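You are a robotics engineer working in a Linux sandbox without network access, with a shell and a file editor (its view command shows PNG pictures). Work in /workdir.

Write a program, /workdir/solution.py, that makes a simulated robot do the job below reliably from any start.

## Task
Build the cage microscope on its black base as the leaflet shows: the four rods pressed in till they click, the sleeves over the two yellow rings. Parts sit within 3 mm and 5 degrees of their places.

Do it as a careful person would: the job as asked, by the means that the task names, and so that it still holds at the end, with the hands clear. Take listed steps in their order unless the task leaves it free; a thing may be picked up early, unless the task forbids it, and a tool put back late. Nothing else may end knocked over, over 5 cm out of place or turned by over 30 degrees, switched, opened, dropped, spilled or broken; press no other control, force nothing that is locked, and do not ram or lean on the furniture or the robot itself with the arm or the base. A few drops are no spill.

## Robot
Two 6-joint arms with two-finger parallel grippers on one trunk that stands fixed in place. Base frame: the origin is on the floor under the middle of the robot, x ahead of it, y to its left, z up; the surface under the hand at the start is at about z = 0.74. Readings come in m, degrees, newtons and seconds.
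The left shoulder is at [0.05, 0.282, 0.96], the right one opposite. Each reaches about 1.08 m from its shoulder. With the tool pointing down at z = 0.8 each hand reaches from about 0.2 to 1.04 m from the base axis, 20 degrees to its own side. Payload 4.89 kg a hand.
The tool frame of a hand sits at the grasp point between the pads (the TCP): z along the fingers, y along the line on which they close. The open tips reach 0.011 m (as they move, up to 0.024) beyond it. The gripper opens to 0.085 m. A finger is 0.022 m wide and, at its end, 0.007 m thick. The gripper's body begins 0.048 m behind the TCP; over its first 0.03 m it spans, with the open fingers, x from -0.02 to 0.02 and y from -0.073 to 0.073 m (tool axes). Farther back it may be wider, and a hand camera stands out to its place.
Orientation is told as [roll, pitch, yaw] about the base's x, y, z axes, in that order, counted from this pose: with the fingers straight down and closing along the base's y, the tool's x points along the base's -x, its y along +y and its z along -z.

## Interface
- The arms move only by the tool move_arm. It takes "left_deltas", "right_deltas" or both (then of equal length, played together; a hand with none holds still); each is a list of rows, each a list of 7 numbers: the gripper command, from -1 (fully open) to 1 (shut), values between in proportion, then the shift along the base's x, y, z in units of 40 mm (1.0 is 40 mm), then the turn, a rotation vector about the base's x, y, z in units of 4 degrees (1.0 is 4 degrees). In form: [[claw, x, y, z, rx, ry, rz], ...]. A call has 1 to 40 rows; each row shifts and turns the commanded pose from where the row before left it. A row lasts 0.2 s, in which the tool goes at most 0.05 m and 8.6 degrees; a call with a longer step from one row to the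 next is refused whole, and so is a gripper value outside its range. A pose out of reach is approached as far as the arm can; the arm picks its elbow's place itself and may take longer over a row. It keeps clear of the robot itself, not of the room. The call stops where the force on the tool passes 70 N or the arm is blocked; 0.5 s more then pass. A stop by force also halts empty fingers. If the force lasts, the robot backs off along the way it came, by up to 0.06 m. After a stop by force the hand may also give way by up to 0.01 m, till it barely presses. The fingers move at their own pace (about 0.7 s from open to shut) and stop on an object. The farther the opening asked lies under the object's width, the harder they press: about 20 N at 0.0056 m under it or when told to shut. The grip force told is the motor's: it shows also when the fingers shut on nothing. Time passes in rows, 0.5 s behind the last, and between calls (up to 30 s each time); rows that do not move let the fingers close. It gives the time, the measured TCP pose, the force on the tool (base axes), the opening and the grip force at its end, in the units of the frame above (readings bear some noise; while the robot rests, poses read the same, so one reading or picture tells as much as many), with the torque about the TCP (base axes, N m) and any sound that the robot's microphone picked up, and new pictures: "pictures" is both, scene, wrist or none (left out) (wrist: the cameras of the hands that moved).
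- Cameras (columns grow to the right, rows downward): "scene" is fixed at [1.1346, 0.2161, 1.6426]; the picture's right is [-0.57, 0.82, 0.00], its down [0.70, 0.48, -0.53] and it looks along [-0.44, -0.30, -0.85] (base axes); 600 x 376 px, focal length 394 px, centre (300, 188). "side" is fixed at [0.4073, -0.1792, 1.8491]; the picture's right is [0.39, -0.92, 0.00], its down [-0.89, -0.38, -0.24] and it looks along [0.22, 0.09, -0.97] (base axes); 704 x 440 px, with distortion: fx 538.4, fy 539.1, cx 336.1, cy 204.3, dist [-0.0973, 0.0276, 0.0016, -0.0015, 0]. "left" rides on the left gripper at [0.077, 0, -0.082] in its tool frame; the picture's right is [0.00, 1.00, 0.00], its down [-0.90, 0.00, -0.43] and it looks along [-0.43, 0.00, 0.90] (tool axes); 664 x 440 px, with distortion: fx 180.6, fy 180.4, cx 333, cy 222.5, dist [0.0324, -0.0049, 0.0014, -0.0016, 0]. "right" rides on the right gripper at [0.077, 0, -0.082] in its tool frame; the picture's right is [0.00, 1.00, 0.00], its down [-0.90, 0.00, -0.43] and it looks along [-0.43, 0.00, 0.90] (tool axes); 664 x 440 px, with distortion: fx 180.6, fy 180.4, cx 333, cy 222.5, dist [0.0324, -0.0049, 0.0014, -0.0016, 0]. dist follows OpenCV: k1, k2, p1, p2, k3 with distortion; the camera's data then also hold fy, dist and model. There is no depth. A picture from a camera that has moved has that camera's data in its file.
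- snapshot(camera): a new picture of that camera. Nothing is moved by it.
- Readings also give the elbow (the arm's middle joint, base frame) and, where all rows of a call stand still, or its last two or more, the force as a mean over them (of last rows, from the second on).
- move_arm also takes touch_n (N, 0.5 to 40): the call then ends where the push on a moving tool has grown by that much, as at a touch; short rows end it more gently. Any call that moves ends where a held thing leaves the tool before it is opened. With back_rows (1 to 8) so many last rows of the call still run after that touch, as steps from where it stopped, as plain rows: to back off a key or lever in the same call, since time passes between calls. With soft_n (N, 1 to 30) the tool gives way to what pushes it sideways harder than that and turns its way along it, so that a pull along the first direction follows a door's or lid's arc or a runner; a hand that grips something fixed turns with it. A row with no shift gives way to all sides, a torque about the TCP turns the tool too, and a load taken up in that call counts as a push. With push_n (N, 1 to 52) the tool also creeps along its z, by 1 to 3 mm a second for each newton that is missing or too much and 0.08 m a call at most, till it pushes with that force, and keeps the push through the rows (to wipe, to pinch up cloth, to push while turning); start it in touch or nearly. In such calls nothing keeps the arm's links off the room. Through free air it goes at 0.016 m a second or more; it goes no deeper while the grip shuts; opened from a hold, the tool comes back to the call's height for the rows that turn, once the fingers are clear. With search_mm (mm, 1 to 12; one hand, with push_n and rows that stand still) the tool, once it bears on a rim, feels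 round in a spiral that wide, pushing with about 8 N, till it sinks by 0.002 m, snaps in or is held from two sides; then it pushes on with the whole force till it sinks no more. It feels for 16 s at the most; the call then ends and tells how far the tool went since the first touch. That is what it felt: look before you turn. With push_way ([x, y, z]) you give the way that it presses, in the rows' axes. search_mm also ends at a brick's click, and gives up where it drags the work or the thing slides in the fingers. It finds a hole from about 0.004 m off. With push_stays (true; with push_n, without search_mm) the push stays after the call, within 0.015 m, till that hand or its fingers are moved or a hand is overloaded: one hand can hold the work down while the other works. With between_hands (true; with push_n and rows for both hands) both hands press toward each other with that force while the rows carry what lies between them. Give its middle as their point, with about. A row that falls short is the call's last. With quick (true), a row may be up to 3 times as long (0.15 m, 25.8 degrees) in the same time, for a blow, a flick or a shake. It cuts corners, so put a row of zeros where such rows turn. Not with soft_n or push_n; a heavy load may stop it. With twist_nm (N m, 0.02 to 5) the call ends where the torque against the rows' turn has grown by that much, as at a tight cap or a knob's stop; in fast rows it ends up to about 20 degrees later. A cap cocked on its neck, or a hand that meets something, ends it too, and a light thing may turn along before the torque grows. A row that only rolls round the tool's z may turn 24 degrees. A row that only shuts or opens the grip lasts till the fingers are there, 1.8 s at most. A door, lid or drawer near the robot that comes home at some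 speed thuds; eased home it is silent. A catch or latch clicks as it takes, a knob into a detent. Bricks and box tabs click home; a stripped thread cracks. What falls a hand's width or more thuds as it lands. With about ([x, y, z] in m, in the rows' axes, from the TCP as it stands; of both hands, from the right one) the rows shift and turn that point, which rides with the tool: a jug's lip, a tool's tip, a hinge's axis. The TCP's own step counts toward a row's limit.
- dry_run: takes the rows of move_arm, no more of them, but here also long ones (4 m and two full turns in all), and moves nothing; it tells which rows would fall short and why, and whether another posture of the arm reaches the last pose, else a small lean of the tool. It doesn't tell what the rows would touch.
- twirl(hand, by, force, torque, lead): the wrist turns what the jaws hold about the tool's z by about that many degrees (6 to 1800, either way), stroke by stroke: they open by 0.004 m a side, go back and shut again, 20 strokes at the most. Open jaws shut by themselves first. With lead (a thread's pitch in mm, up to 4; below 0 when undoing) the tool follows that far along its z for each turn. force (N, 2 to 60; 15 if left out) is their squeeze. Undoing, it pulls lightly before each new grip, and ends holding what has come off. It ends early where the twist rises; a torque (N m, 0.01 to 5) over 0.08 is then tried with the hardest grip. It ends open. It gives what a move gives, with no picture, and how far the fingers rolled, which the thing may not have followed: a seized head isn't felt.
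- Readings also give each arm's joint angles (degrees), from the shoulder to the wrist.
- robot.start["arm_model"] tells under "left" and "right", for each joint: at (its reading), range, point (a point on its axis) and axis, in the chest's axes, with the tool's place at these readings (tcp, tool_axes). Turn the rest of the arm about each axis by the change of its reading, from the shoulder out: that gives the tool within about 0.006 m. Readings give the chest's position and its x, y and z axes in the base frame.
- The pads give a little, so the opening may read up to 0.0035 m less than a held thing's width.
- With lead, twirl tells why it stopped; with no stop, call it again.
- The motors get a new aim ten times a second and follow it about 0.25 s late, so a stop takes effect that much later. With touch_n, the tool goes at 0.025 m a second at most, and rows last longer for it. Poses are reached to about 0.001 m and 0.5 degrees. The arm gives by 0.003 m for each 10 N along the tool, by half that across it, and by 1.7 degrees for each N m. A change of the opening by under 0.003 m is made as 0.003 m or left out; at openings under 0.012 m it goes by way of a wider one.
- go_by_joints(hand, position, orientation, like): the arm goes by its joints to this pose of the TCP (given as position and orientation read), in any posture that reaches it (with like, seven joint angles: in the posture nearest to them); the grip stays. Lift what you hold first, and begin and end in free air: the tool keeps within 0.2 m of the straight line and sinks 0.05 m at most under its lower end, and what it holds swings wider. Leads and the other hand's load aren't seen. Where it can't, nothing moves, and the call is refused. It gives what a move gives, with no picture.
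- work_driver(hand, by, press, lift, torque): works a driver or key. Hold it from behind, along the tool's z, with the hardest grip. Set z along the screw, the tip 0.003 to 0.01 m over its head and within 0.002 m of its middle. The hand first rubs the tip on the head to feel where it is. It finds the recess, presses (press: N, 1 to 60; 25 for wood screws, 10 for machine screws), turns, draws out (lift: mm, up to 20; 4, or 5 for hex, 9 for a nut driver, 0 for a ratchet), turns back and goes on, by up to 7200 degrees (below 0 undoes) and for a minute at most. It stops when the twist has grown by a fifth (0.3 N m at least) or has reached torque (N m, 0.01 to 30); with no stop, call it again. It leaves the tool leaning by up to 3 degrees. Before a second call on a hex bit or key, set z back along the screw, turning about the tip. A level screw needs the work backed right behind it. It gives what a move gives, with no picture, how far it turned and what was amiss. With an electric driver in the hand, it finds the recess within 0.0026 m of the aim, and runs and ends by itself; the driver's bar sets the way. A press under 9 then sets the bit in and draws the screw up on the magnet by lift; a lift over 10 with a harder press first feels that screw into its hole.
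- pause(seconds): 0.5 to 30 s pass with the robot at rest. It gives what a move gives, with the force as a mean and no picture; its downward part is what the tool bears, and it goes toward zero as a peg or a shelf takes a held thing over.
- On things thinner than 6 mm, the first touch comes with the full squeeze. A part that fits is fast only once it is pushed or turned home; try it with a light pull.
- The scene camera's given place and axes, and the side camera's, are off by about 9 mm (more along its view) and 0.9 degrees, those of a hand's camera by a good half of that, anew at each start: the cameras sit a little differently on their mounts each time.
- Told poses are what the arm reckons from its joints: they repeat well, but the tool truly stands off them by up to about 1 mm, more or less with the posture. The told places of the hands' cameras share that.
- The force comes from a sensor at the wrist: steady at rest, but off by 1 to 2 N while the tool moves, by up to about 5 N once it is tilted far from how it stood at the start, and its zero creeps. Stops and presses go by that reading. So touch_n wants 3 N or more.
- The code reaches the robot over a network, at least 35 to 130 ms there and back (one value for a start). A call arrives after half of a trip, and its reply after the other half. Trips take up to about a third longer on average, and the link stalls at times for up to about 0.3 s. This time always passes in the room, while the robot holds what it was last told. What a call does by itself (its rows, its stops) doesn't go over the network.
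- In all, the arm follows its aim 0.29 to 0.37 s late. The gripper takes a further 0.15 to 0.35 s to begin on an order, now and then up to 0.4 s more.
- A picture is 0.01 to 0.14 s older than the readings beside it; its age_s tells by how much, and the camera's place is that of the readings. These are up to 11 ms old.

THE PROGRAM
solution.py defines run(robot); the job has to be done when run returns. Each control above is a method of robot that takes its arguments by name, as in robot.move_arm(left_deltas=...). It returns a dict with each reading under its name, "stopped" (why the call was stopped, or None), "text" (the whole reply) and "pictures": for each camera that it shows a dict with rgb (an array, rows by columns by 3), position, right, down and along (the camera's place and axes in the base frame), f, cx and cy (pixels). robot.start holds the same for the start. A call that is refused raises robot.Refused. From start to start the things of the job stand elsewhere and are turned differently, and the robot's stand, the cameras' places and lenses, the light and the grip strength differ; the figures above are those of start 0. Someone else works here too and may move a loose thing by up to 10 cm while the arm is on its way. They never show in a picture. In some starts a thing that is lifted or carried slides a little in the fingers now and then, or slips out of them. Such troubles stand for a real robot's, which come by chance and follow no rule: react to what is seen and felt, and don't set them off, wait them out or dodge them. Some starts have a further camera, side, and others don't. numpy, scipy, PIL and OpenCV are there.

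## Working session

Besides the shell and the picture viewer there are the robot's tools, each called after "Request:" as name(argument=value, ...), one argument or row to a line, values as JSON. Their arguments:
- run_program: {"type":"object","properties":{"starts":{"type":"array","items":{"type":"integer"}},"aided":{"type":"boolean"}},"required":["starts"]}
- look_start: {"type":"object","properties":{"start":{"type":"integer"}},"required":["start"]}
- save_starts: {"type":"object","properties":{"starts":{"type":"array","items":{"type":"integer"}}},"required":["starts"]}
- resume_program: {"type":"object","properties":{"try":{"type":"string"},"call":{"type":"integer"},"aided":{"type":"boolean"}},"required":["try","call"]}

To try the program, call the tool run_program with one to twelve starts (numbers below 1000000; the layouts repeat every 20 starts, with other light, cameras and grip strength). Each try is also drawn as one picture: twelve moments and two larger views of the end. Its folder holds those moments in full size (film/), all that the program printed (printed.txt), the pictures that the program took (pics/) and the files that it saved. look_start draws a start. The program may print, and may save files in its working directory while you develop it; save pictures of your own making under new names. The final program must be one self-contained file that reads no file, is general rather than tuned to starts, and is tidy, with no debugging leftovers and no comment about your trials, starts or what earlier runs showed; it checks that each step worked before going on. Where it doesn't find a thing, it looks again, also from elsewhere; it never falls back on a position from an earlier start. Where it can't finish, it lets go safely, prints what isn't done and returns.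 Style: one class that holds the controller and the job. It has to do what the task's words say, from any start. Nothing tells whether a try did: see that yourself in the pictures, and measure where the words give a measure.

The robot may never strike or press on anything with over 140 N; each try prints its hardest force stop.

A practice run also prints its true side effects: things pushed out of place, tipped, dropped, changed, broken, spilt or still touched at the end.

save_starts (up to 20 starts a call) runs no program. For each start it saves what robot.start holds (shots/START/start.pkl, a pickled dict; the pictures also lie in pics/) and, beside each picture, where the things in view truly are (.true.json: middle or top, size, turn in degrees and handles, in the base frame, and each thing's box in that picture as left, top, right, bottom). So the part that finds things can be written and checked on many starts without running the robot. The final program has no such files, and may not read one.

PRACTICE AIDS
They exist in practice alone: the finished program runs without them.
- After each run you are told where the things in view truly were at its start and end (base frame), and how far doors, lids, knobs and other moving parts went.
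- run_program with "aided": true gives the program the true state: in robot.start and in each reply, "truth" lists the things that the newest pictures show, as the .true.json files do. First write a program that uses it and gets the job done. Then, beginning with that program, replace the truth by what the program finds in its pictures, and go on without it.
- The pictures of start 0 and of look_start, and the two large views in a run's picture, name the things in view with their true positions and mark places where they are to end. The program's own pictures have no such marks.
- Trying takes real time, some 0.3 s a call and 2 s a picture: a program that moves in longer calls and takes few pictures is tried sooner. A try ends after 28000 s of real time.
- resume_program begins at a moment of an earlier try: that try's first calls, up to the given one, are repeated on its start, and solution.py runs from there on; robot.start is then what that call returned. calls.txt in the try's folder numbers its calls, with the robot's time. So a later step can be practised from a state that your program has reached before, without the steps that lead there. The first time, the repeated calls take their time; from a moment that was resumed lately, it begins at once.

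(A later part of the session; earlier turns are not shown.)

```bash
cd /workdir && ls && cat build.sh && wc -l dev/*.py && cat dev/vis.py
```

```text
__pycache__
bases.npy
build.sh
cal0.py
cal0_left.npy
cal0_right.npy
cal1.py
cal13_left.npy
cal13_right.npy
cals.pkl
cols.pkl
dev
ds.py
fb.py
geo.py
kin.py
last.sh
m1.py
mont.py
ov.py
ph.py
pics
plotscan.py
runs
shots
solution.py
start0
t1.py
t2.py
t3.py
t4.py
t5.py
t6.py
t7.py
t8.py
t9.py
v
xp.py
z1.py
#!/bin/bash
cd /workdir; cat dev/vis.py dev/job.py > dev/main.py
if [ "$1" = final ]; then cp dev/main.py solution.py; else cat dev/main.py dev/tail.py $1 > solution.py; fi
python3 -m py_compile solution.py
    83 dev/core.py
   609 dev/job.py
  1050 dev/main.py
    49 dev/tail.py
   441 dev/vis.py
  2232 total
"""Builds the cage microscope of the leaflet on its black base.

Lengths are in mm and angles in degrees. A tool pose is (x, y, z, yaw, pitch); a thing's pose is
(x, y, z, heading) of the middle of its foot. Things are found by fitting their outlines to the
wrist cameras' pictures, and every fit between two parts is finished by touch.
"""
from functools import lru_cache
from itertools import product
from types import SimpleNamespace as Record

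import cv2
import numpy as np
from scipy.optimize import least_squares
from scipy.spatial.transform import Rotation

TABLE, DECK, ROD_TOP = 740.0, 760.0, 880.0
LOOSE_TOP = TABLE + 54
PALM = 48
BAY = np.array([[-218, -490], [146, 535]])  # the free table top round the base; the leaflet stands behind it
PARKED = {'left': (450, 420, 1030, 0, 0), 'right': (450, -420, 1030, 0, 0)}

MIDDLE = (0, 0)
RINGS = [(20, -20), (-20, 20)]
ROD_HOLES = [(20, -20), (20, 20), (-20, -20), (-20, 20)]
RACK_HOLES = [(-67.5, 0), (-22.5, 0), (22.5, 0), (67.5, 0)]
RACK_TOP, RACK_FLOOR = TABLE + 36, TABLE + 6

# The leaflet: part, place on the base, and the heights of its foot over the deck where it enters and where it sits.
STEPS = [Record(name=name, place=place, rim=DECK + rim, seat=DECK + seat) for name, places, rim, seat in (
    ('lamp', [MIDDLE], 0, -15), ('diffuser', [MIDDLE], 11, 2.5), ('rod', ROD_HOLES, 0, -14),
    ('short sleeve', RINGS, 120, 0), ('green plate', [MIDDLE], 120, 25), ('cell', [MIDDLE], 35, 29),
    ('short sleeve', RINGS, 120, 35), ('red plate', [MIDDLE], 120, 60), ('objective', [MIDDLE], 70, 49),
    ('long sleeve', RINGS, 120, 70), ('blue plate', [MIDDLE], 120, 105), ('draw tube', [MIDDLE], 115, 101),
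    ('eyepiece', [MIDDLE], 155, 137), ('cover', [MIDDLE], 177, 168)) for place in places]

# Ranges of log brightness, redness and blueness, all relative to the table.
COLOURS = {
    'black': ((-5, -0.10, -0.10), (-0.85, 0.06, 0.25)),
    'slate': ((-5, -0.20, 0.05), (-0.50, 0.02, 0.60)),
    'grey': ((-0.55, -0.08, 0.09), (0.60, 0.00, 0.21)),
    'white': ((0.18, -0.09, 0.09), (1.00, 0.00, 0.22)),
    'steel': ((-0.80, -0.06, -0.20), (-0.30, 0.05, 0.20)),
    'brass': ((-0.90, 0.10, -0.70), (0.30, 0.30, -0.33)),
    'wood': ((-0.80, 0.10, -0.42), (0.05, 0.24, -0.15)),
    'orange': ((-0.90, 0.34, -0.85), (0.10, 0.66, -0.42)),
    'red': ((-1.20, 0.45, -0.55), (0.00, 1.40, -0.10)),
    'green': ((-1.30, -0.75, -0.30), (-0.10, -0.28, 0.10)),
    'blue': ((-1.20, -0.40, 0.50), (0.05, -0.14, 1.10)),
    'purple': ((-1.00, 0.07, 0.25), (0.00, 0.30, 0.70)),
}
COLOUR_SLACK = np.array([0.25, 0.06, 0.07])
NO_COLOUR = np.full((2, 3), 9)


# ---------------------------------------------------------------- geometry

def spin(yaw, pitch=0.0):
    return Rotation.from_euler('yz', [pitch, yaw], degrees=True).as_matrix()


def tool_axes(yaw, pitch=0.0):
    return spin(yaw, pitch) * [-1, 1, -1]


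def turn_between(first, second):
    return Rotation.from_matrix(second @ first.T).as_rotvec(degrees=True)


def apart(first, second):
    return np.linalg.norm(np.asarray(first)[..., :2] - np.asarray(second)[..., :2], axis=-1)


def lattice(*ranges):
    return np.stack(np.meshgrid(*ranges, indexing='ij'), -1)


def level_grid(low, high, step, z):
    return lattice(np.arange(low[0], high[0], step), np.arange(low[1], high[1], step), [z])[:, :, 0]


def circle(radius, middle=MIDDLE, corners=36):
    angle = np.arange(corners) * 2 * np.pi / corners
    return np.c_[np.cos(angle), np.sin(angle)] * radius + middle


def rectangle(length, width):
    corners = np.array([[1, -1], [1, 1], [-1, 1], [-1, -1], [1, -1]]) * [length / 2, width / 2]
    return np.vstack([np.linspace(a, b, int(np.abs(b - a).max() / 3), endpoint=False)
                      for a, b in zip(corners, corners[1:])])


def raised(flat, z=0.0):
    return np.c_[flat, np.full(len(flat), z)]


def placed(points, poses):
    """Points (n, 3) carried to each of the poses."""
    poses = np.atleast_2d(poses)
    flat = (points[:, 0] + 1j * points[:, 1]) * np.exp(1j * np.radians(poses[:, 3:]))
    return np.stack([flat.real, flat.imag, np.broadcast_to(points[:, 2], flat.shape)], -1) + poses[:, None, :3]


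def spot_on(pose, place):
    return placed(raised([place]), pose)[0, 0, :2]


def climb(score, best, span, rounds, steps=7):
    """Coarse-to-fine grid search for the pose with the highest score."""
    for _ in range(rounds):
        offsets = lattice(*(np.linspace(-s, s, steps) if s else [0] for s in span))
        trials = best + offsets.reshape(-1, len(span))
        values = score(trials)
        best, span, steps = trials[values.argmax()], np.array(span) * 2.4 / (steps - 1), 7
    return best, values.max()


# ---------------------------------------------------------------- the hand's shape

def tip_reach(gap):
    """How far the finger tips stand out beyond the TCP."""
    return np.sqrt(57.5 ** 2 - (gap / 2 - 5.5) ** 2) - 33


def hand_blocks(gap):
    """The hand in its tool frame, as blocks of eight corners: fingers, palm, camera and wrist."""
    tip, inner = tip_reach(gap), gap / 2
    finger = [[(11, inner, inner + 7.5, tip), (11, inner, inner + 13, tip - 6)],
              [(11, inner, inner + 13, tip - 6), (11, inner, inner + 13, tip - 32)],
              [(14, inner, inner + 24, tip - 30), (19.5, 5, 56 + inner * 0.45, -PALM)]]
    blocks = [[(x, side * y, z) for half, near, far, z in ends for x in (-half, half) for y in (near, far)]
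              for ends in finger for side in (-1, 1)]
    for xs, ys, zs in (((-20, 20), (-73, 73), (-PALM, -84)), ((-57, 100), (-46, 46), (-84, -130)),
                       ((-48, 48), (-48, 48), (-130, -280))):
        blocks.append([(x, y, z) for z in zs for x in xs for y in ys])
    return np.array(blocks, float)


@lru_cache
def hand_points(gap):
    """Points all over the hand's surface."""
    points = []
    for block in hand_blocks(gap).reshape(-1, 2, 2, 2, 3):
        shares = [np.linspace((1, 0), (0, 1), int(np.abs(np.diff(block, axis=k)).max() / 6) + 2) for k in range(3)]
        solid = np.einsum('ai,bj,ck,ijkx->abcx', *shares, block)
        points += [solid.take((0, -1), axis=k).reshape(-1, 3) for k in range(3)]
    return np.vstack(points)


# ---------------------------------------------------------------- the things' shapes

def prism(outline, bottom, top, side=None, face=None):
    """One piece of a shape; with no height it is a mark on a face. A number as outline is a diameter."""
    outline = circle(outline / 2, corners=12 + 4 * int(outline / 4)) if np.isscalar(outline) else outline
    return Record(outline=outline, bottom=bottom, top=top, side=side, face=face or side, solid=top > bottom)


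def mark(outline, height, colour=None):
    return prism(outline, height, height, colour)


def kind(width, height, bite, shape, period=0, droop=None):
    """A kind of thing, held by its top bite mm. It looks the same every period degrees, or is round.

    One that can lie on its side has a droop: the angle by which its axis then slopes down to its foot.
    """
    rests = {'upright': (np.eye(3), np.zeros(3))}
    if droop is not None:
        axes = spin(0, 90 - droop)
        lowest = min(axes[2] @ (piece.outline[:, 0].max(), 0, piece.bottom) for piece in shape)
        rests['lying'] = axes, np.array([-axes[0, 2] * height / 2, 0, -lowest])
    return Record(width=width, height=height, bite=bite, shape=shape, period=period, droop=droop, rests=rests)


def plate(colour):
    holes = [mark(circle(3.3, hole, 12), 10) for hole in ROD_HOLES]
    return kind(54, 10, 8, [prism(rectangle(54, 54), 0, 10, colour), mark(20.3, 10)] + holes, period=90)


def sleeve(height, side, face):
    return kind(14, height, 15, [prism(14, 0, height - 0.6, side, face), mark(6.5, height - 0.6)], droop=0)


KINDS = {
    'base': kind(110, 20, 0, [prism(rectangle(110, 110), 0, 20), prism(rectangle(24, 152), 0, 6)]),
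    'rack': kind(30, 36, 0, [prism(rectangle(175, 30), 0, 35.7, 'wood')], period=180),
    'stand': kind(40, 18, 0, [prism(rectangle(158, 40), 0, 18, 'wood')], period=180),
    'rod': kind(6, 134, 65, [prism(6, 120, 133.2), mark(4.4, 134)]),
    'lamp': kind(24, 26, 9, [prism(24, 0, 26, 'brass'), mark(17.4, 26, 'white'), mark(5.2, 26)], droop=0),
    'diffuser': kind(30.5, 11, 9, [prism(30.5, 0, 10.2, None, 'white')]),
    'short sleeve': sleeve(25, 'black', 'slate'),
    'long sleeve': sleeve(35, 'brass', 'brass'),
    'green plate': plate('green'),
    'red plate': plate('red'),
    'blue plate': plate('blue'),
    'cell': kind(26.7, 15, 4.5, [prism(26.7, 6, 15, 'purple'), mark(16.2, 15, 'white')]),
    'objective': kind(26.3, 33, 11, [prism(26.3, 20, 33, 'steel', 'grey'), prism(20, 0, 20, 'steel'),
                                     mark(17.6, 33, 'slate'), mark(10, 33)], droop=10),
    'draw tube': kind(29.7, 54, 22, [prism(29.7, 14, 53.3, 'black', 'slate'), prism(20, 0, 14, 'black'),
                                     mark(23.2, 53.3)], droop=0),
    'eyepiece': kind(28.3, 40, 19, [prism(28.3, 18, 40, 'grey'), prism(23, 0, 18, 'steel'),
                                    mark(21.8, 40, 'slate'), mark(14.8, 40)], droop=0),
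    'cover': kind(35.3, 12, 10, [prism(35.3, 0, 11.1, 'orange')]),
}


def thing(name, pose, rest='upright', loose=True, score=1.0):
    return Record(name=name, kind=KINDS[name], pose=np.array(pose, float), rest=rest, loose=loose, score=score)


def points_of(item, points, pose=None):
    """Points of a thing's own frame in the room."""
    axes, origin = item.kind.rests[item.rest]
    return placed(np.reshape(points, (-1, 3)) @ axes.T + origin, item.pose if pose is None else pose)[0]


def corners_of(piece):
    return np.vstack([raised(piece.outline, piece.bottom), raised(piece.outline, piece.top)])


# ---------------------------------------------------------------- pictures

def project(view, points):
    local = (points - view.origin) @ view.axes.T
    x, y = np.moveaxis(np.clip(local[..., :2] / np.maximum(local[..., 2:], 1.0), -2.2, 2.2), -1, 0)
    k1, k2, p1, p2, k3 = view.dist[:5]
    r2 = x * x + y * y
    radial = 1 + r2 * (k1 + r2 * (k2 + r2 * k3))
    bent = np.stack([x * radial + 2 * p1 * x * y + p2 * (r2 + 2 * x * x),
                     y * radial + 2 * p2 * x * y + p1 * (r2 + 2 * y * y)], -1)
    return bent * view.focal + view.centre


def sample(image, pixels):
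    return cv2.remap(image, np.asarray(pixels, np.float32), None, cv2.INTER_LINEAR)


def mounted(view, mount):
    """The view with its camera shifted and turned on its mount."""
    origin, axes = view.told
    turn = Rotation.from_rotvec(mount[3:], degrees=True).as_matrix()
    return Record(**{**vars(view), 'origin': origin + mount[:3] @ axes, 'axes': turn.T @ axes})


def make_view(picture, mount, tool, gap, middle):
    """A picture with its camera, the pixels that the hand leaves clear, and its colours relative to the table."""
    told = np.array(picture['position']) * 1e3, np.array([picture[k] for k in ('right', 'down', 'along')])
    view = mounted(Record(
        told=told, focal=np.array([picture['f'], picture.get('fy', picture['f'])]),
        centre=np.array([picture['cx'], picture['cy']]), dist=picture.get('dist', np.zeros(5)),
        rgb=np.asarray(picture['rgb'], np.float32) + 6), mount)

    clear = np.ones(view.rgb.shape[:2], np.float32)
    for block in hand_blocks(gap)[:7]:
        hull = cv2.convexHull(project(view, tool[0] + block @ tool[1].T).round().astype(np.int32))
        cv2.fillConvexPoly(clear, hull, 0)
    view.clear = cv2.erode(clear, np.ones((3, 3)))

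    pixels = project(view, level_grid(*(BAY + middle[:2]), 8, TABLE))
    on_table = sample(view.rgb, pixels)[sample(view.clear, pixels) > 0.99]
    table = np.median(on_table if len(on_table) else view.rgb[view.clear > 0], axis=0)
    small = cv2.resize(view.rgb / table, None, fx=0.25, fy=0.25, interpolation=cv2.INTER_AREA)
    level = small.mean(-1, keepdims=True)
    plain = (np.abs(small / level - 1).max(-1, keepdims=True) < 0.06) & (np.abs(np.log(level)) < 0.3)
    weight = cv2.GaussianBlur(plain.astype(np.float32), (0, 0), 8)[..., None]
    light = (cv2.GaussianBlur(small * plain, (0, 0), 8) + 0.02) / (weight + 0.02)
    ratio = view.rgb / table / cv2.resize(light, clear.shape[::-1])
    red, green, blue = np.moveaxis(ratio, -1, 0) / (ratio.mean(-1) + 0.1)
    view.tint = np.dstack([np.log(ratio.mean(-1)), red - green, blue - (red + green) / 2])
    view.soft = cv2.GaussianBlur(np.sqrt(ratio), (0, 0), 0.7)
    return view


def likeness(tint, low, high):
    excess = np.maximum(low - tint, tint - high) / COLOUR_SLACK
    return np.clip(1 - excess.max(-1), 0, 1)


# ---------------------------------------------------------------- the base and the cameras' mounts

def find_base(view):
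    """The pose at which the view is most like a dark square with two bright rings, and how like."""
    grid = level_grid((350, -450), (1050, 400), 2.0, DECK)
    seen = sample(view.rgb[..., :2].min(-1), project(view, grid))
    results = []
    for heading in range(-20, 21, 2):
        local = level_grid((-70, -70), (71, 71), 2.0, 0) @ spin(heading)
        pattern = 0.5 * (np.abs(local).max(-1) > 55) + sum(np.abs(apart(local, ring) - 8.3) < 1.8 for ring in RINGS)
        match = cv2.matchTemplate(seen, cv2.GaussianBlur(pattern.astype(np.float32), (0, 0), 0.8), cv2.TM_CCOEFF_NORMED)
        results.append((np.r_[grid[35:-35, 35:-35].reshape(-1, 3)[match.argmax()], heading], match.max()))
    return max(results, key=lambda result: result[1])


def find_rings(view, base):
    """The pixels of the two yellow rings' middles, or None unless both rings show whole."""
    yellow = cv2.GaussianBlur(view.rgb[..., :2].min(-1) - view.rgb[..., 2], (0, 0), 1.0)

    def yellowness(middles):
        points = raised(np.vstack([circle(r, middle) for middle in middles for r in (7.3, 8.3, 9.3)]))
        return lambda poses: sample(yellow, project(view, placed(points, poses))).mean(1)

    base, _ = climb(yellowness(RINGS), base, (24, 24, 0, 0), 1, steps=33)
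    middles = []
    for ring in RINGS:
        pose, level = climb(yellowness([MIDDLE]), np.r_[spot_on(base, ring), DECK, 0], (3, 3, 0, 0), 5)
        along = sample(yellow * view.clear, project(view, placed(raised(circle(8.3)), pose)))
        if level < 25 or along.min() < 0.4 * level:
            return None
        middles.append(project(view, pose[:3]))
    return middles


def calibrate(views, base):
    """The camera's mount and the base's pose that best explain the rings in all views, and the misfit in pixels."""
    seen = [(view, pixels) for view in views if (pixels := find_rings(view, base)) is not None]

    def misfit(x):
        middles = placed(raised(RINGS, 0.2), np.r_[x[6:8], DECK, x[8]])[0]
        return np.concatenate([(project(mounted(view, x[:6]), middles) - pixels).ravel() for view, pixels in seen]
                              + [x[:6] / 60])

    result = least_squares(misfit, np.r_[np.zeros(6), base[[0, 1, 3]]], loss='soft_l1', f_scale=0.3)
    spread = np.sqrt(np.mean(result.fun ** 2)) if len(seen) >= 5 else np.inf
    return result.x[:6], np.r_[result.x[6:8], DECK, result.x[8]], spread


# ---------------------------------------------------------------- fitting shapes to pictures

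def prism_edges(piece, eye):
    """The edges of a prism that show from the eye: both ends, the colour within, whether outline, whether crisp."""
    start, stop = piece.outline, np.roll(piece.outline, -1, 0)
    facing = (((stop - start) @ [[0, -1], [1, 0]] * (eye[:2] - start)).sum(1) > 0) & piece.solid
    faces = [(piece.top, eye[2] > piece.top, piece.face)]
    if piece.solid:
        faces.append((piece.bottom, eye[2] < piece.bottom, piece.side))
    rims = [((*a, z), (*b, z), colour if shown else piece.side, shown != near, z == piece.top)
            for z, shown, colour in faces for a, b, near in zip(start, stop, facing) if shown or near]
    levels = np.linspace(piece.bottom, piece.top, int((piece.top - piece.bottom) / 3) + 2)
    flanks = [((*corner, a), (*corner, b), piece.side, True, True)
              for corner in start[facing != np.roll(facing, 1)] for a, b in zip(levels, levels[1:])]
    return rims + flanks


def contour(view, item, pose):
    """The edges of a thing as the view has them: middles, outward normals, colours within and weights."""
    shape, (axes, origin) = item.kind.shape, item.kind.rests[item.rest]
    eye = axes.T @ (spin(pose[3]).T @ (view.origin - pose[:3]) - origin)
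    edges = [(k, *edge) for k, piece in enumerate(shape) for edge in prism_edges(piece, eye)]
    owner, start, stop, colour, outlines, crisp = (np.array(column) for column in zip(*edges))
    cores = np.array([corners_of(piece).mean(0) for piece in shape])
    first, last, core = (project(view, points_of(item, points, pose)) for points in (start, stop, cores[owner]))
    middle, length = (first + last) / 2, apart(first, last) + 1e-6
    normal = (last - first) @ [[0, -1], [1, 0]] / length[:, None]
    normal *= np.sign((normal * (middle - core)).sum(1))[:, None]
    length *= sample(view.clear, [middle])[0] > 0.99
    solids = [k for k, piece in enumerate(shape) if piece.solid]
    for k in solids:
        rim = (owner == k) & outlines
        covered = ((middle[:, None] - middle[rim]) * normal[rim]).sum(-1).max(1, initial=-1) < 0
        length[covered & (owner != k) & np.isin(owner, solids)] = 0
    low, high = np.moveaxis([COLOURS.get(name, NO_COLOUR) for name in colour], 1, 0)
    return Record(view=view, points=(start + stop) / 2 @ axes.T + origin, normal=normal, low=low, high=high,
                  coloured=length * outlines * (low != NO_COLOUR[0]).all(1), crisp=length * crisp)


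def colour_score(contours, poses):
    """The share of the contours that has the right colour inside and another one outside."""
    total = 0
    for c in contours:
        pixels = project(c.view, placed(c.points, poses))
        inner, outer = (likeness(sample(c.view.tint, pixels + d * c.normal), c.low, c.high) for d in (-1.5, 2.5))
        total = total + (inner - outer) @ c.coloured
    return total / (sum(c.coloured.sum() for c in contours) + 10)


def edge_score(contours, poses):
    """The mean step of colour across the contours."""
    total = 0
    for c in contours:
        pixels = project(c.view, placed(c.points, poses))
        step = sample(c.view.soft, pixels + 0.6 * c.normal) - sample(c.view.soft, pixels - 0.6 * c.normal)
        total = total + np.linalg.norm(step, axis=-1) ** 0.7 @ c.crisp
    return total / (sum(c.crisp.sum() for c in contours) + 10)


def fit(views, item, score, span, rounds, steps=7):
    """The thing moved, by span at most, to where it scores best in the views."""
    contours = [contour(view, item, item.pose) for view in views]
    pose, value = climb(lambda poses: score(contours, poses), item.pose, span, rounds, steps)
    return thing(item.name, pose, item.rest, item.loose, value)


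def has_heading(item):
    return item.rest == 'lying' or item.kind.period > 0


def fit_roughly(views, item, reach):
    """The thing's best place by colour within reach of where it is, at any heading."""
    period = 360 if item.rest == 'lying' else item.kind.period
    tries = [fit(views, thing(item.name, np.r_[item.pose[:3], heading], item.rest), colour_score,
                 (reach, reach, 0, 0), 1, 2 * int(reach / 3) + 1) for heading in range(0, period or 1, 18)]
    return fit(views, max(tries, key=lambda t: t.score), colour_score, (4, 4, 0, 10 * has_heading(item)), 3)


def fit_finely(views, item):
    return fit(views, item, edge_score, (2, 2, 0, 3 * has_heading(item)), 4)


def nearest_views(views, point, count):
    around = [point[:3] + raised(circle(20))]
    shown = [view for view in views if sample(view.clear, project(view, np.array(around))).mean() > 0.7]
    return sorted(shown, key=lambda view: np.linalg.norm((view.origin - point[:3]) * [1, 1, 0.5]))[:count]


def colour_spots(views, grid, free, colours, blur):
    """The free spots of a level grid where the views agree on a patch of these colours, the clearest first."""
    votes, voters = 0, 1e-12
    for view in views:
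        pixels = project(view, grid)
        weight = sample(view.clear, pixels) / np.linalg.norm(grid - view.origin, axis=-1) ** 3
        tint = sample(view.tint, pixels)
        votes = votes + weight * np.max([likeness(tint, *COLOURS[colour]) for colour in colours], axis=0)
        voters = voters + weight
    votes = votes / voters * free
    votes = cv2.GaussianBlur(votes, (0, 0), blur) - 0.5 * cv2.GaussianBlur(votes, (0, 0), 3 * blur)
    peaks = (votes > 0.15) & (votes == cv2.dilate(votes, np.ones((9, 9))))
    return grid[peaks][np.argsort(-votes[peaks])]


def sightings(views, name, rests, low, high, is_free):
    """Every place on the table between the corners low and high where the views may show such a thing."""
    sought, spots = KINDS[name], []
    tops = {piece.face for piece in sought.shape} - {'steel'}
    bodies = {colour for piece in sought.shape if piece.solid for colour in (piece.side, piece.face)}
    for height, colours in ((sought.height, tops), (min(sought.width, sought.height) / 2, bodies)):
        grid = level_grid(low, high, 2.5, TABLE + height)
        blur = max(sought.width, np.ptp(sought.shape[0].outline[:, 0]) / 2) / 8
        for spot in colour_spots(views, grid, is_free(grid), colours - {None}, blur)[:12]:
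            if all(apart(spot, other) > 7 for other in spots):
                spots.append(spot)
    return [fit_roughly(near, thing(name, np.r_[spot[:2], TABLE, 0], rest), 30 if sought.period == 180 else 12)
            for spot in spots if (near := nearest_views(views, spot, 4)) for rest in rests if rest in sought.rests]
```

```bash
cd /workdir && cat dev/job.py | head -520
```

```text
# ---------------------------------------------------------------- the robot and its job

class MicroscopeBuilder:
    """Drives the two arms and builds the microscope. A step that goes wrong raises RuntimeError and is tried again."""

    def __init__(self, robot):
        self.robot, self.state = robot, robot.start
        self.shoulder = {hand: (np.add(self.state['arm_model'][hand]['point'][0], self.state['chest position'])) * 1e3
                         for hand in PARKED}
        self.aim = {hand: np.zeros(5) for hand in PARKED}
        self.gap = {hand: 85 for hand in PARKED}
        self.mount = {hand: np.zeros(6) for hand in PARKED}
        self.base = {hand: np.array([680, -80, DECK, 0]) for hand in PARKED}
        self.trim, self.things, self.held = {}, [], None
        self.todo = list(STEPS)
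        self.hand = 'right'
        for hand in PARKED:
            self.adopt_pose(hand)

    # ------------------------------------------------------------ readings and plain moves

    def tool(self, hand=None):
        hand = hand or self.hand
        turn = Rotation.from_euler('xyz', self.state[hand + '_orientation'], degrees=True).as_matrix()
        return np.array(self.state[hand + '_position']) * 1e3, turn * [-1, 1, -1]

    def force(self):
        return np.array(self.state.get(self.hand + '_mean force', self.state[self.hand + '_ft_force']))

    def opening(self):
        return self.state[self.hand + '_finger_gap'] * 1e3

    def here(self, z=None):
        pose = self.aim[self.hand].copy()
        pose[2] = pose[2] if z is None else z
        return pose

    def adopt_pose(self, hand):
        """Takes the measured pose as the aim."""
        position, axes = self.tool(hand)
        yaw = np.degrees(np.arctan2(-axes[0, 1], axes[1, 1]))
        ahead = spin(yaw).T @ axes[:, 2]
        pitch = np.degrees(np.arctan2(-ahead[0], -ahead[2]))
        self.aim[hand] = np.r_[position, yaw, pitch]
        self.trim[hand] = np.r_[0, 0, 0, turn_between(axes, tool_axes(yaw, pitch))]

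    def play(self, rows, **options):
        claw = 1 - 2 * self.gap[self.hand] / 85
        rows = [[claw, *map(float, row / [40, 40, 40, 4, 4, 4])] for row in rows]
        self.state = self.robot.move_arm(**{self.hand + '_deltas': rows}, pictures='none', **options)
        why = self.state['stopped']
        if why and 'as much as was asked' in why:
            return True
        if why or 'out of reach' in self.state['text'] or 'would meet' in self.state['text']:
            self.adopt_pose(self.hand)
            raise RuntimeError(why or 'the arm fell short of its aim')
        return False

    def move(self, *path, step=30, rest=1, touch=None):
        """Goes through the poses in rows of step mm at most. With touch (N), stops at a touch and returns True."""
        hand, rows = self.hand, []
        for start, goal in zip((self.here(), *path), path):
            count = int(max(1, np.ceil(np.linalg.norm((goal - start)[:3]) / step - 1e-6),
                            np.ceil(np.linalg.norm((goal - start)[3:]) / 7.5)))
            poses = np.linspace(start, goal, count + 1)
            rows += [np.r_[(b - a)[:3], turn_between(tool_axes(*a[3:]), tool_axes(*b[3:]))]
                     for a, b in zip(poses, poses[1:])]
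        rows[0], self.trim[hand] = rows[0] + self.trim[hand], np.zeros(6)
        rows += [np.zeros(6)] * (0 if touch else rest)
        self.aim[hand] = np.array(goal, float)
        for first in range(0, len(rows), 40):
            if self.play(rows[first:first + 40], **({'touch_n': touch} if touch else {})):
                way = (goal - start)[:3] / np.linalg.norm((goal - start)[:3])
                self.aim[hand][:3] += way * ((self.tool()[0] - goal[:3]) @ way)
                return True
        if np.linalg.norm(self.force()) < 1.8:
            position, axes = self.tool()
            error = np.r_[goal[:3] - position, turn_between(axes, tool_axes(*goal[3:]))]
            scatter = np.repeat([0.5, 0.25], 3)
            self.trim[hand] = error - 0.7 * np.clip(error, -scatter, scatter)
        return False

    def rise(self, by, **options):
        return self.move(self.here() + [0, 0, by, 0, 0], **options)

    def grip(self, gap):
        """Sets the opening; 0 shuts the fingers on what is between them."""
        gap = round(min(gap, 85))
        if gap != self.gap[self.hand]:
            self.gap[self.hand] = gap
            self.play([np.zeros(6)] * 2)

    def look(self):
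        picture = self.robot.snapshot(camera=self.hand)['pictures'][self.hand]
        return make_view(picture, self.mount[self.hand], self.tool(), self.opening(), self.base[self.hand])

    # ------------------------------------------------------------ the room, and ways through it

    def beyond_reach(self, hand, pose):
        """How much too far from the shoulder a pose is."""
        wrist = pose[:3] - 242 * tool_axes(*pose[3:])[:, 2] - self.shoulder[hand]
        reach = np.sqrt(max(813 ** 2 - wrist[2] ** 2, 0)) + 100 - 1.2 * abs(pose[4])
        return np.linalg.norm(wrist[:2]) - np.hypot(reach, 134)

    def within_reach(self, pose):
        outward = pose[:2] - self.shoulder[self.hand][:2]
        excess = max(self.beyond_reach(self.hand, pose), 0)
        return np.r_[pose[:2] - outward / np.linalg.norm(outward) * excess, pose[2:]]

    def height_map(self, margin, without=None):
        """A function that tells how high the known things stand at points, all grown sideways by the margin."""
        base = self.base['right']
        corner, cell = base[:2] - [500, 800], 2.0
        x, y, _ = np.moveaxis(level_grid((-500, -800), (500, 800), cell, 0), -1, 0)
        heights = TABLE + np.clip(1.5 * (x - BAY[1, 0]), 0, 270)
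        heights[(x > BAY[1, 0] + 40) & (y > 100)] = TABLE + 270
        heights[y < BAY[0, 1]] = np.where(x > 55, TABLE + 140, TABLE + 14)[y < BAY[0, 1]]
        for item in self.things:
            for piece in item.kind.shape if item is not without else []:
                points = points_of(item, corners_of(piece))
                cover = np.zeros(heights.shape, np.uint8)
                cv2.fillConvexPoly(cover, cv2.convexHull(((points[:, :2] - corner) / cell)[:, ::-1].round().astype(np.int32)), 1)
                heights = np.maximum(heights, cover * points[:, 2].max())
        size = 2 * int(margin / cell) + 1
        heights = cv2.dilate(heights, cv2.getStructuringElement(cv2.MORPH_ELLIPSE, (size, size)))

        def height_at(points):
            index = np.clip(((points[..., :2] - corner) / cell).round().astype(int), 0, np.array(heights.shape) - 1)
            return heights[index[..., 0], index[..., 1]]
        return height_at

    @staticmethod
    def depth(points, pose, height_at, floor=TABLE):
        """How far points of the tool frame would stick into things at this pose; below 0 they are clear."""
        points = pose[:3] + points @ tool_axes(*pose[3:]).T
        return (np.maximum(height_at(points), floor) - points[:, 2]).max()

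    def travel(self, goal):
        """Goes to the goal, or as near above it as is clear, no higher than the things on the way ask."""
        start, goal = self.here(), np.array(goal, float)
        points = hand_points(round(self.opening()))
        if self.held:
            points = np.vstack([points, self.held.foot + self.held.body])
        height_at = self.height_map(10)
        path = np.linspace(start, goal, int(max(apart(start, goal) / 22, np.abs(goal - start)[3:].max() / 6)) + 2)
        needed = np.array([pose[2] + self.depth(points, pose, height_at, LOOSE_TOP) + 12 for pose in path])
        z = np.maximum(path[:, 2], np.maximum(needed, np.maximum(np.r_[needed[1:], 0], np.r_[0, needed[:-1]])))
        path[:, 2] = np.minimum(np.maximum.accumulate(z), np.maximum.accumulate(z[::-1])[::-1])
        path = [self.within_reach(pose) for pose in [*path, np.r_[goal[:2], max(goal[2], needed[-1]), goal[3:]]]]
        if path[0][2] > start[2] + 8:
            self.move(path[0], step=20)
        self.move(*path[1:])

    def use(self, hand):
        """Makes this the working hand, with the other one out of its way."""
        for other, place in PARKED.items():
            if other != hand and np.abs(self.aim[other] - place).max() > 5:
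                self.hand = other
                self.travel(place)
        self.hand = hand

    def look_from(self, xy, z, yaw=0):
        """A view with the camera at this place, or as near as the arm gets."""
        self.travel(np.r_[np.r_[xy, z] - tool_axes(yaw) @ [77, 0, -82], yaw, 0])
        return self.look()

    # ------------------------------------------------------------ finding things

    def locate_base(self):
        self.use('right')
        for x, y in ((600, -70), (520, -70), (600, -220), (600, 80)):
            self.move(self.here(1000), np.array([x, y, 1000, 0, -15]))
            base, match = find_base(self.look())
            if match > 0.6:
                self.base = {hand: base for hand in PARKED}
                self.things = [thing('base', base - [0, 0, DECK - TABLE, 0], loose=False)]
                return
        raise RuntimeError('the base is nowhere to be seen')

    def survey(self, hand):
        """Views from above of this hand's half of the bay."""
        self.use(hand)
        self.grip(85)
        side = 1 if hand == 'left' else -1
        return [self.look_from(self.base[hand][:2] + [x, side * y], 1012)
                for x, y in ((-130, 120), (-130, 360), (0, 360), (0, 120))]

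    def calibrate_hand(self, hand):
        """Learns from the rings how the camera sits and where this arm has the base. Returns its survey."""
        views = self.survey(hand)
        close, middle = [], self.base[hand][:2]
        self.move(self.within_reach(np.r_[middle, self.here()[2], 0, 0]))
        for turn in (0, 20, -20):
            for back, z, yaw in ((0, 820, -90), (0, 820, 0), (0, 820, 90), (-77, 850, 90), (-77, 850, 0), (-77, 850, -90)):
                self.travel(np.r_[middle - back * spin(yaw + turn)[:2, 0], z, yaw + turn, 0])
                close.append(self.look())
            mount, base, misfit = calibrate(close + views, self.base[hand])
            if misfit < 0.4:
                self.mount[hand], self.base[hand] = mount, base
                self.move(self.within_reach(self.here(930)))
                return [mounted(view, mount) for view in views]
        raise RuntimeError(f'the {hand} camera does not make out the yellow rings')

    def lacking(self, name):
        wanted = 1 if name in ('rack', 'stand') else sum(step.name == name for step in self.todo)
        return wanted - sum(item.name == name and item.loose for item in self.things)

    def take_stock(self, views, middle=None, radius=0):
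        """Finds the loose things anew: all over the bay, or within the radius of a point."""
        low, high = BAY + self.base['right'][:2]
        if middle is not None:
            low, high = np.maximum(low, middle[:2] - radius), np.minimum(high, middle[:2] + radius)
        names = [name for name in KINDS if name not in ('base', 'rod')]
        self.things = [item for item in self.things if not item.loose or item.name in ('rod', 'rack', 'stand')
                       or (item.pose[:2] < low).any() or (item.pose[:2] > high).any()]
        for group, rests, least in ((names[:2], ['upright'], 0.5), (names[2:], ['upright'], 0.7),
                                    (names[2:], ['upright', 'lying'], 0.3)):
            height_at = self.height_map(2)
            found = [item for name in group if self.lacking(name) > 0
                     for item in sightings(views, name, rests, low, high, lambda grid: height_at(grid) <= TABLE)]
            for item in sorted(found, key=lambda item: -item.score):
                if item.score > least and self.lacking(item.name) > 0 and self.height_map(2)(item.pose) <= TABLE:
                    self.things.append(item)
                    if item.name == 'rack':
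                        self.things += [thing('rod', np.r_[spot_on(item.pose, hole), RACK_FLOOR, 0]) for hole in RACK_HOLES]

    def look_round(self, point):
        """Looks from three sides at the table round a point and finds what is there."""
        self.grip(85)
        views = [self.look_from(point[:2] + offset, 985) for offset in ((-70, -70), (-70, 70), (30, 0))]
        self.take_stock(views, point, 150)

    def find(self, name):
        """A loose thing of this kind: an upright one near the base for choice."""
        for again in (True, True, False):
            items = [item for item in self.things if item.name == name and item.loose]
            if items:
                return min(items, key=lambda item: apart(item.pose, self.base['right']) + 900 * (item.rest != 'upright'))
            if again:
                self.take_stock(self.survey('left') + self.survey('right'))
        raise RuntimeError(f'no {name} is to be seen')

    def discard(self, item):
        self.things = [other for other in self.things if other is not item]

    # ------------------------------------------------------------ taking things

    def foot(self):
        position, axes = self.tool()
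        return position + axes @ self.held.foot

    def pose_with_foot_at(self, xy, z, yaw, pitch=0):
        standing_so = np.abs(self.here()[3:] - [yaw, pitch]).max() < 0.01
        axes = self.tool()[1] if standing_so else tool_axes(yaw, pitch)
        return np.r_[np.r_[xy, z] - axes @ self.held.foot, yaw, pitch]

    def entry(self, hand, step):
        """The tool's pose with a step's part just over the place where it enters."""
        sought = KINDS[step.name]
        yaw = self.base[hand][3] + 45 * np.sign(step.place[0] * step.place[1])
        z = step.rim + 35 + sought.height - sought.bite + tip_reach(sought.width)
        return np.r_[spot_on(self.base[hand], step.place), z, yaw, 0]

    @staticmethod
    def grasp(item, yaw, pitch):
        """The tool's pose for taking a thing by its top, the pads' corners clear of the table."""
        width, height, bite = item.kind.width, item.kind.height, item.kind.bite
        behind_top = min(bite, 16) - 4 if item.rest == 'lying' else bite - 8
        middle, along = points_of(item, (0, 0, height - behind_top))[0], tool_axes(yaw, pitch)[:, 2]
        lowest = middle[2] + 8 * along[2] - 11 * np.linalg.norm(along[:2])
        middle[2] += max(TABLE + 1.5 - lowest, 0)
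        return np.r_[middle - (tip_reach(width) - 8) * along, yaw, pitch]

    def plan_grasp(self, item, step, hands):
        """The hand, yaw and pitch that take a thing with most room, and if may be can bring it to its place."""
        points = hand_points(round(item.kind.width + 11))
        maps = [(self.height_map(2, item), 30), (self.height_map(8, item), 3)]
        period = 180 if item.rest == 'lying' else item.kind.period
        yaws = [yaw for yaw in (item.pose[3] % period + period * np.arange(-3, 3) if period else range(-120, 121, 15))
                if abs(yaw) <= 125]

        def cost(choice):
            hand, yaw, pitch = choice
            pose = self.grasp(item, yaw, pitch)
            beyond = max(self.beyond_reach(hand, pose + [0, 0, 35, 0, 0]), 0)
            crowding = sum(weight * np.clip(self.depth(points, pose, height_at), 0, 30) for height_at, weight in maps)
            across = max((self.base[hand][1] - pose[1]) * (1 if hand == 'left' else -1), 0)
            handed_on = self.beyond_reach(hand, self.entry(hand, step)) > 0
            return 300 * beyond + crowding + 100 * handed_on + 8 * abs(pitch) + abs(yaw) / 10 + across / 10 + 5 * (hand != self.hand)
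        return min(product(hands, yaws, (0, -20, 20)), key=cost)

    def close_on(self, item):
        """Shuts the fingers on a thing and notes how it sits in them."""
        position, axes = self.tool()
        foot, top = points_of(item, [(0, 0, 0), (0, 0, item.kind.height)])
        body = points_of(item, np.vstack([corners_of(piece) for piece in item.kind.shape] + [np.zeros(3)]))
        self.grip(0)
        if abs(self.opening() - item.kind.width) > 1.5:
            raise RuntimeError(f'the fingers missed the {item.name}')
        self.discard(item)
        self.held = Record(item=item, foot=(foot - position) @ axes * [1, 0, 1], body=(body - foot) @ axes,
                           up=(top - foot) @ axes / item.kind.height)

    def check_hold(self):
        if abs(self.opening() - self.held.item.kind.width) > 2:
            raise RuntimeError(f'the {self.held.item.name} has left the fingers')

    def pick(self, item, step, hands):
        """Takes a thing from the table, going by close views of it."""
        hand, yaw, pitch = self.plan_grasp(item, step, hands)
        self.use(hand)
        self.grip(item.kind.width + 11)
        self.travel(self.grasp(item, yaw, pitch) + [0, 0, 35, 0, 0])
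        views = [self.look()]
        seen = fit(views, item, colour_score, (7, 7, 0, 8 * has_heading(item)), 3)
        if seen.score < 0.4 * item.score or apart(seen.pose, item.pose) > 5:
            raise RuntimeError(f'the {item.name} is not where it was')
        seen = fit_finely(views, seen)
        yaw += seen.pose[3] - item.pose[3]
        item.pose = seen.pose
        pose = self.grasp(item, yaw, pitch)
        self.move(np.r_[pose[:2], pose[2] + 25, pose[3:]], step=15)
        if self.move(pose, step=5, touch=5):
            raise RuntimeError(f'something is in the way to the {item.name}')
        self.close_on(item)
        self.rise(20, step=10)
        self.check_hold()

    def pick_rod(self, rod, hand):
        """Draws a rod from the rack, the tool leaning as the rod does."""
        self.use(hand)
        self.grip(24)
        views = []
        for yaw in (70, 0):
            self.travel(np.r_[rod.pose[:2], ROD_TOP + 36, yaw, 0])
            views.append(self.look())
        rack = self.find('rack')
        rack.pose = fit_finely(views, fit(views, rack, colour_score, (5, 5, 0, 2), 2)).pose
        hole = min((spot_on(rack.pose, place) for place in RACK_HOLES), key=lambda xy: apart(xy, rod.pose))
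        top = fit(views, thing('rod', np.r_[hole, RACK_FLOOR, 0]), edge_score, (6, 6, 0, 0), 4, 15)
        lean = (top.pose[0] - hole[0]) / (ROD_TOP - RACK_TOP + 10)
        rod.pose[:2] = hole - [20 * lean, 0]
        pitch = np.degrees(np.arctan(lean))
        reach = rod.kind.height - rod.kind.bite + tip_reach(rod.kind.width)
        pose = np.r_[rod.pose[:3] - reach * tool_axes(0, pitch)[:, 2], 0, pitch]
        self.move(np.r_[pose[:2], self.here()[2], pose[3:]])
        if self.move(pose, step=5, touch=5):
            raise RuntimeError('something is in the way to the rod')
        foot = (rod.pose[:3] - self.tool()[0]) @ self.tool()[1] * [1, 0, 1]
        self.close_on(rod)
        self.held.foot = foot
        self.rise(45, step=10)
        self.check_hold()

    # ------------------------------------------------------------ setting things down

    def release(self, pose, rest='upright', loose=True):
        """Lets go of the held thing, which then stands at this pose."""
        item = thing(self.held.item.name, pose, rest, loose, self.held.item.score)
        self.held = None
        self.things.append(item)
        self.grip(item.kind.width + (8 if item.name == 'rod' else 5))
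        return item

    def lower_to(self, z, press=5):
        """Lowers the held thing till its foot is at this height or meets something. True at a touch."""
        if self.foot()[2] - z > 14 and self.rise(z + 10 - self.foot()[2], step=3, touch=press + 3):
            return True
        return self.rise(z - self.foot()[2], step=1, touch=press)

    def free_spots(self):
        """Spots on the table that both hands reach, the roomiest and nearest first."""
        grid = level_grid(*(self.base['right'][:2] + [(-180, -260), (100, 260)]), 10, TABLE)
        room = cv2.distanceTransform((self.height_map(4)(grid) <= TABLE).astype(np.uint8), cv2.DIST_L2, 5) * 10
        worth = np.minimum(room, 75) - apart(grid, self.here()) / 30
        return [spot for spot in grid.reshape(-1, 3)[np.argsort(-worth.ravel())][:400]
                if all(self.beyond_reach(hand, np.r_[spot[:2], 900, 0, 0]) < -20 for hand in PARKED)]

    def roomiest(self, poses_for):
        """The free spot and yaw at which the hand is clear in all of the poses that poses_for(spot, yaw) gives."""
        points, height_at = hand_points(round(self.held.item.kind.width + 5)), self.height_map(6)
        best = None
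        for spot, yaw in product(self.free_spots()[::4], (0, 30, -30, 60, -60, 90, -90, 120, -120)):
            cost = max(max(self.depth(points, pose, height_at) - 1, self.beyond_reach(self.hand, pose) + 30)
                       for pose in poses_for(spot, yaw))
            if best is None or cost < best[0]:
                best = cost, spot, yaw
            if cost <= 0:
                break
        return best[1:]

    def set_down(self):
        """Stands the held thing on a free spot of the table."""
        up = self.held.up
        pitch = np.degrees(np.arctan2(-up[0], -up[2]))
        spot, yaw = self.roomiest(lambda spot, yaw: [self.pose_with_foot_at(spot[:2], TABLE, yaw, pitch)])
        self.travel(self.pose_with_foot_at(spot[:2], TABLE + 30, yaw, pitch))
        self.check_hold()
        self.lower_to(TABLE - 3)
        self.release(np.r_[self.foot()[:2], TABLE, yaw])
        self.rise(40, step=15)

    def stand_up(self):
        """Lays the lying thing that is held on a free spot, takes it again aslant and turns it upright."""
        item, (yaw, pitch) = self.held.item, self.here()[3:]
        ahead = np.cos(np.radians(item.pose[3] - yaw)) > 0
        slant = 55 if ahead else -35
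        upright = slant + (item.kind.droop - 90) * (1 if ahead else -1)

        def laid(spot, yaw):
            return thing(item.name, np.r_[spot, yaw + 180 * (not ahead)], 'lying')

        def poses_for(spot, yaw):
            standing = thing(item.name, np.r_[spot, 0])
            return [self.grasp(laid(spot, yaw), yaw, p) for p in (pitch, slant)] + [self.grasp(standing, yaw, upright)]

        spot, yaw = self.roomiest(poses_for)
        lying = laid(spot, yaw)
        flat = self.grasp(lying, yaw, pitch)
        self.travel(flat + [0, 0, 30, 0, 0])
        self.check_hold()
        self.move(flat + [0, 0, 12, 0, 0], step=10)
        self.move(flat - [0, 0, 1, 0, 0], step=1.5, touch=4)
        lying = self.release(lying.pose, 'lying')
        self.move(*(self.grasp(lying, yaw, p) + [0, 0, 2, 0, 0] for p in np.linspace(pitch, slant, 10)))
        self.move(self.grasp(lying, yaw, slant))
        self.close_on(lying)
        self.rise(70, step=10)
        pivot = self.here()[:3] + 15 * tool_axes(yaw, slant)[:, 2]
        self.move(*(np.r_[pivot - 15 * tool_axes(yaw, p)[:, 2], yaw, p] for p in np.linspace(slant, upright, 14)))
        self.check_hold()
        self.move(self.pose_with_foot_at(spot[:2], TABLE + 15, yaw, upright), step=10)
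        self.lower_to(TABLE - 4, press=3)
        self.release(np.r_[self.foot()[:2], TABLE, 0])
        self.rise(LOOSE_TOP + 20 - TABLE, step=10)

    # ------------------------------------------------------------ fitting things together

    def feel(self, xy, rim):
        """Gets the held thing's foot into its fit at xy: comes down on the rim, then hops to the likeliest spot left."""
        yaw = self.here()[3]
        self.move(self.pose_with_foot_at(xy, rim + 7, yaw), step=12)
        self.move(self.pose_with_foot_at(xy, rim + 3, yaw))
        if not self.rise(-7, step=1, touch=4):
            return
        top = self.foot()[2]
        offsets = level_grid((-4, -4), (4.01, 4.01), 0.1, 0)
        odds = (1 + (((offsets @ spin(yaw))[..., :2] / (0.9, 0.5)) ** 2).sum(-1) / 3) ** -2.5
        for hop in range(24):
            odds *= 1 - 0.9 * np.exp(-(apart(offsets, self.foot()[:2] - xy) / 0.55) ** 4)
            best = offsets.reshape(-1, 3)[cv2.GaussianBlur(odds, (0, 0), 3.5).argmax(), :2]
            over = self.pose_with_foot_at(xy + best, top + 1.5, yaw)
            detour = over + [2 * (-1) ** hop, 2 * (-1) ** (hop // 2), 0, 0, 0]
            self.move(*[self.here(over[2])] * 2, detour, over, over, *(over - [0, 0, down, 0, 0] for down in (1, 2, 3, 4)), rest=2)
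            self.check_hold()
            if self.foot()[2] < top - 0.7:
                self.rise(-3, step=1, rest=2)
                if self.foot()[2] < top - 3:
                    return
        raise RuntimeError(f'the {self.held.item.name} does not go in')

    def enter_rod(self, hole, middle, face, yaw):
        """Puts the held rod into a hole. A touch on the face beside the hole tells how far it stands out of the fingers."""
        beside = hole + 14 * (hole - middle[:2]) / apart(hole, middle)
        self.travel(self.pose_with_foot_at(beside, face + 35, yaw))
        self.check_hold()
        self.move(self.pose_with_foot_at(beside, face + 35, yaw), step=15)
        if not self.rise(-41, step=2, touch=4):
            raise RuntimeError('the rod does not reach down to its hole')
        self.held.foot[2] += self.foot()[2] - face
        self.rise(7)
        self.feel(hole, face)

    def return_rod(self):
        """Puts the held rod into the rack's empty hole that is nearest to the right arm."""
        rack = self.find('rack')
        holes = [spot_on(rack.pose, place) for place in RACK_HOLES]
        hole = min((xy for xy in holes if all(apart(xy, item.pose) > 10 for item in self.things if item.name == 'rod')),
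                   key=lambda xy: apart(xy, self.shoulder['right']))
        self.enter_rod(hole, rack.pose, RACK_TOP, 0)
        self.lower_to(RACK_FLOOR - 2)
        self.release(np.r_[hole, RACK_FLOOR, 0])
        self.move(self.here(ROD_TOP + 36), step=15)

    def fit_rod(self, step):
        rods = [item for item in self.things if item.name == 'rod' and item.loose]
        if not rods:
            raise RuntimeError('no rod is left in the rack')
        rod = min(rods, key=lambda item: apart(item.pose, self.shoulder['right']))
        over_rod = np.r_[rod.pose[:2], ROD_TOP + 36, 0, 0]
        if self.beyond_reach('left', self.entry('left', step)) < -10:
            self.pick_rod(rod, 'left')
        else:
            if self.beyond_reach('right', over_rod) > 0:
                self.pick_rod(rod, 'left')
                self.return_rod()
                rod = self.things[-1]
            self.pick_rod(rod, 'right')
        entry = self.entry(self.hand, step)
        self.enter_rod(entry[:2], self.base[self.hand], DECK, entry[3])
        self.lower_to(step.seat - 2, press=6)
        for _ in range(20):
            if 'snap' in self.heard() or self.force()[2] > 55:
                break
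            self.rise(-3, step=1, rest=2)
        clicked = 'snap' in self.heard()
        self.rise(max(self.force()[2], 0) / 2)
        self.release(np.r_[entry[:2], step.seat, 0], loose=False)
        self.move(self.here(ROD_TOP + 40), step=15)
        if not clicked:
            print('A rod is in its hole, but was not heard to click.')

    def heard(self):
        return ' '.join(line for line in self.state['text'].splitlines() if line.startswith('heard'))

    def fetch(self, step):
        """Gets the step's part upright into an upright hand that reaches its place."""
        hands = list(PARKED)
```

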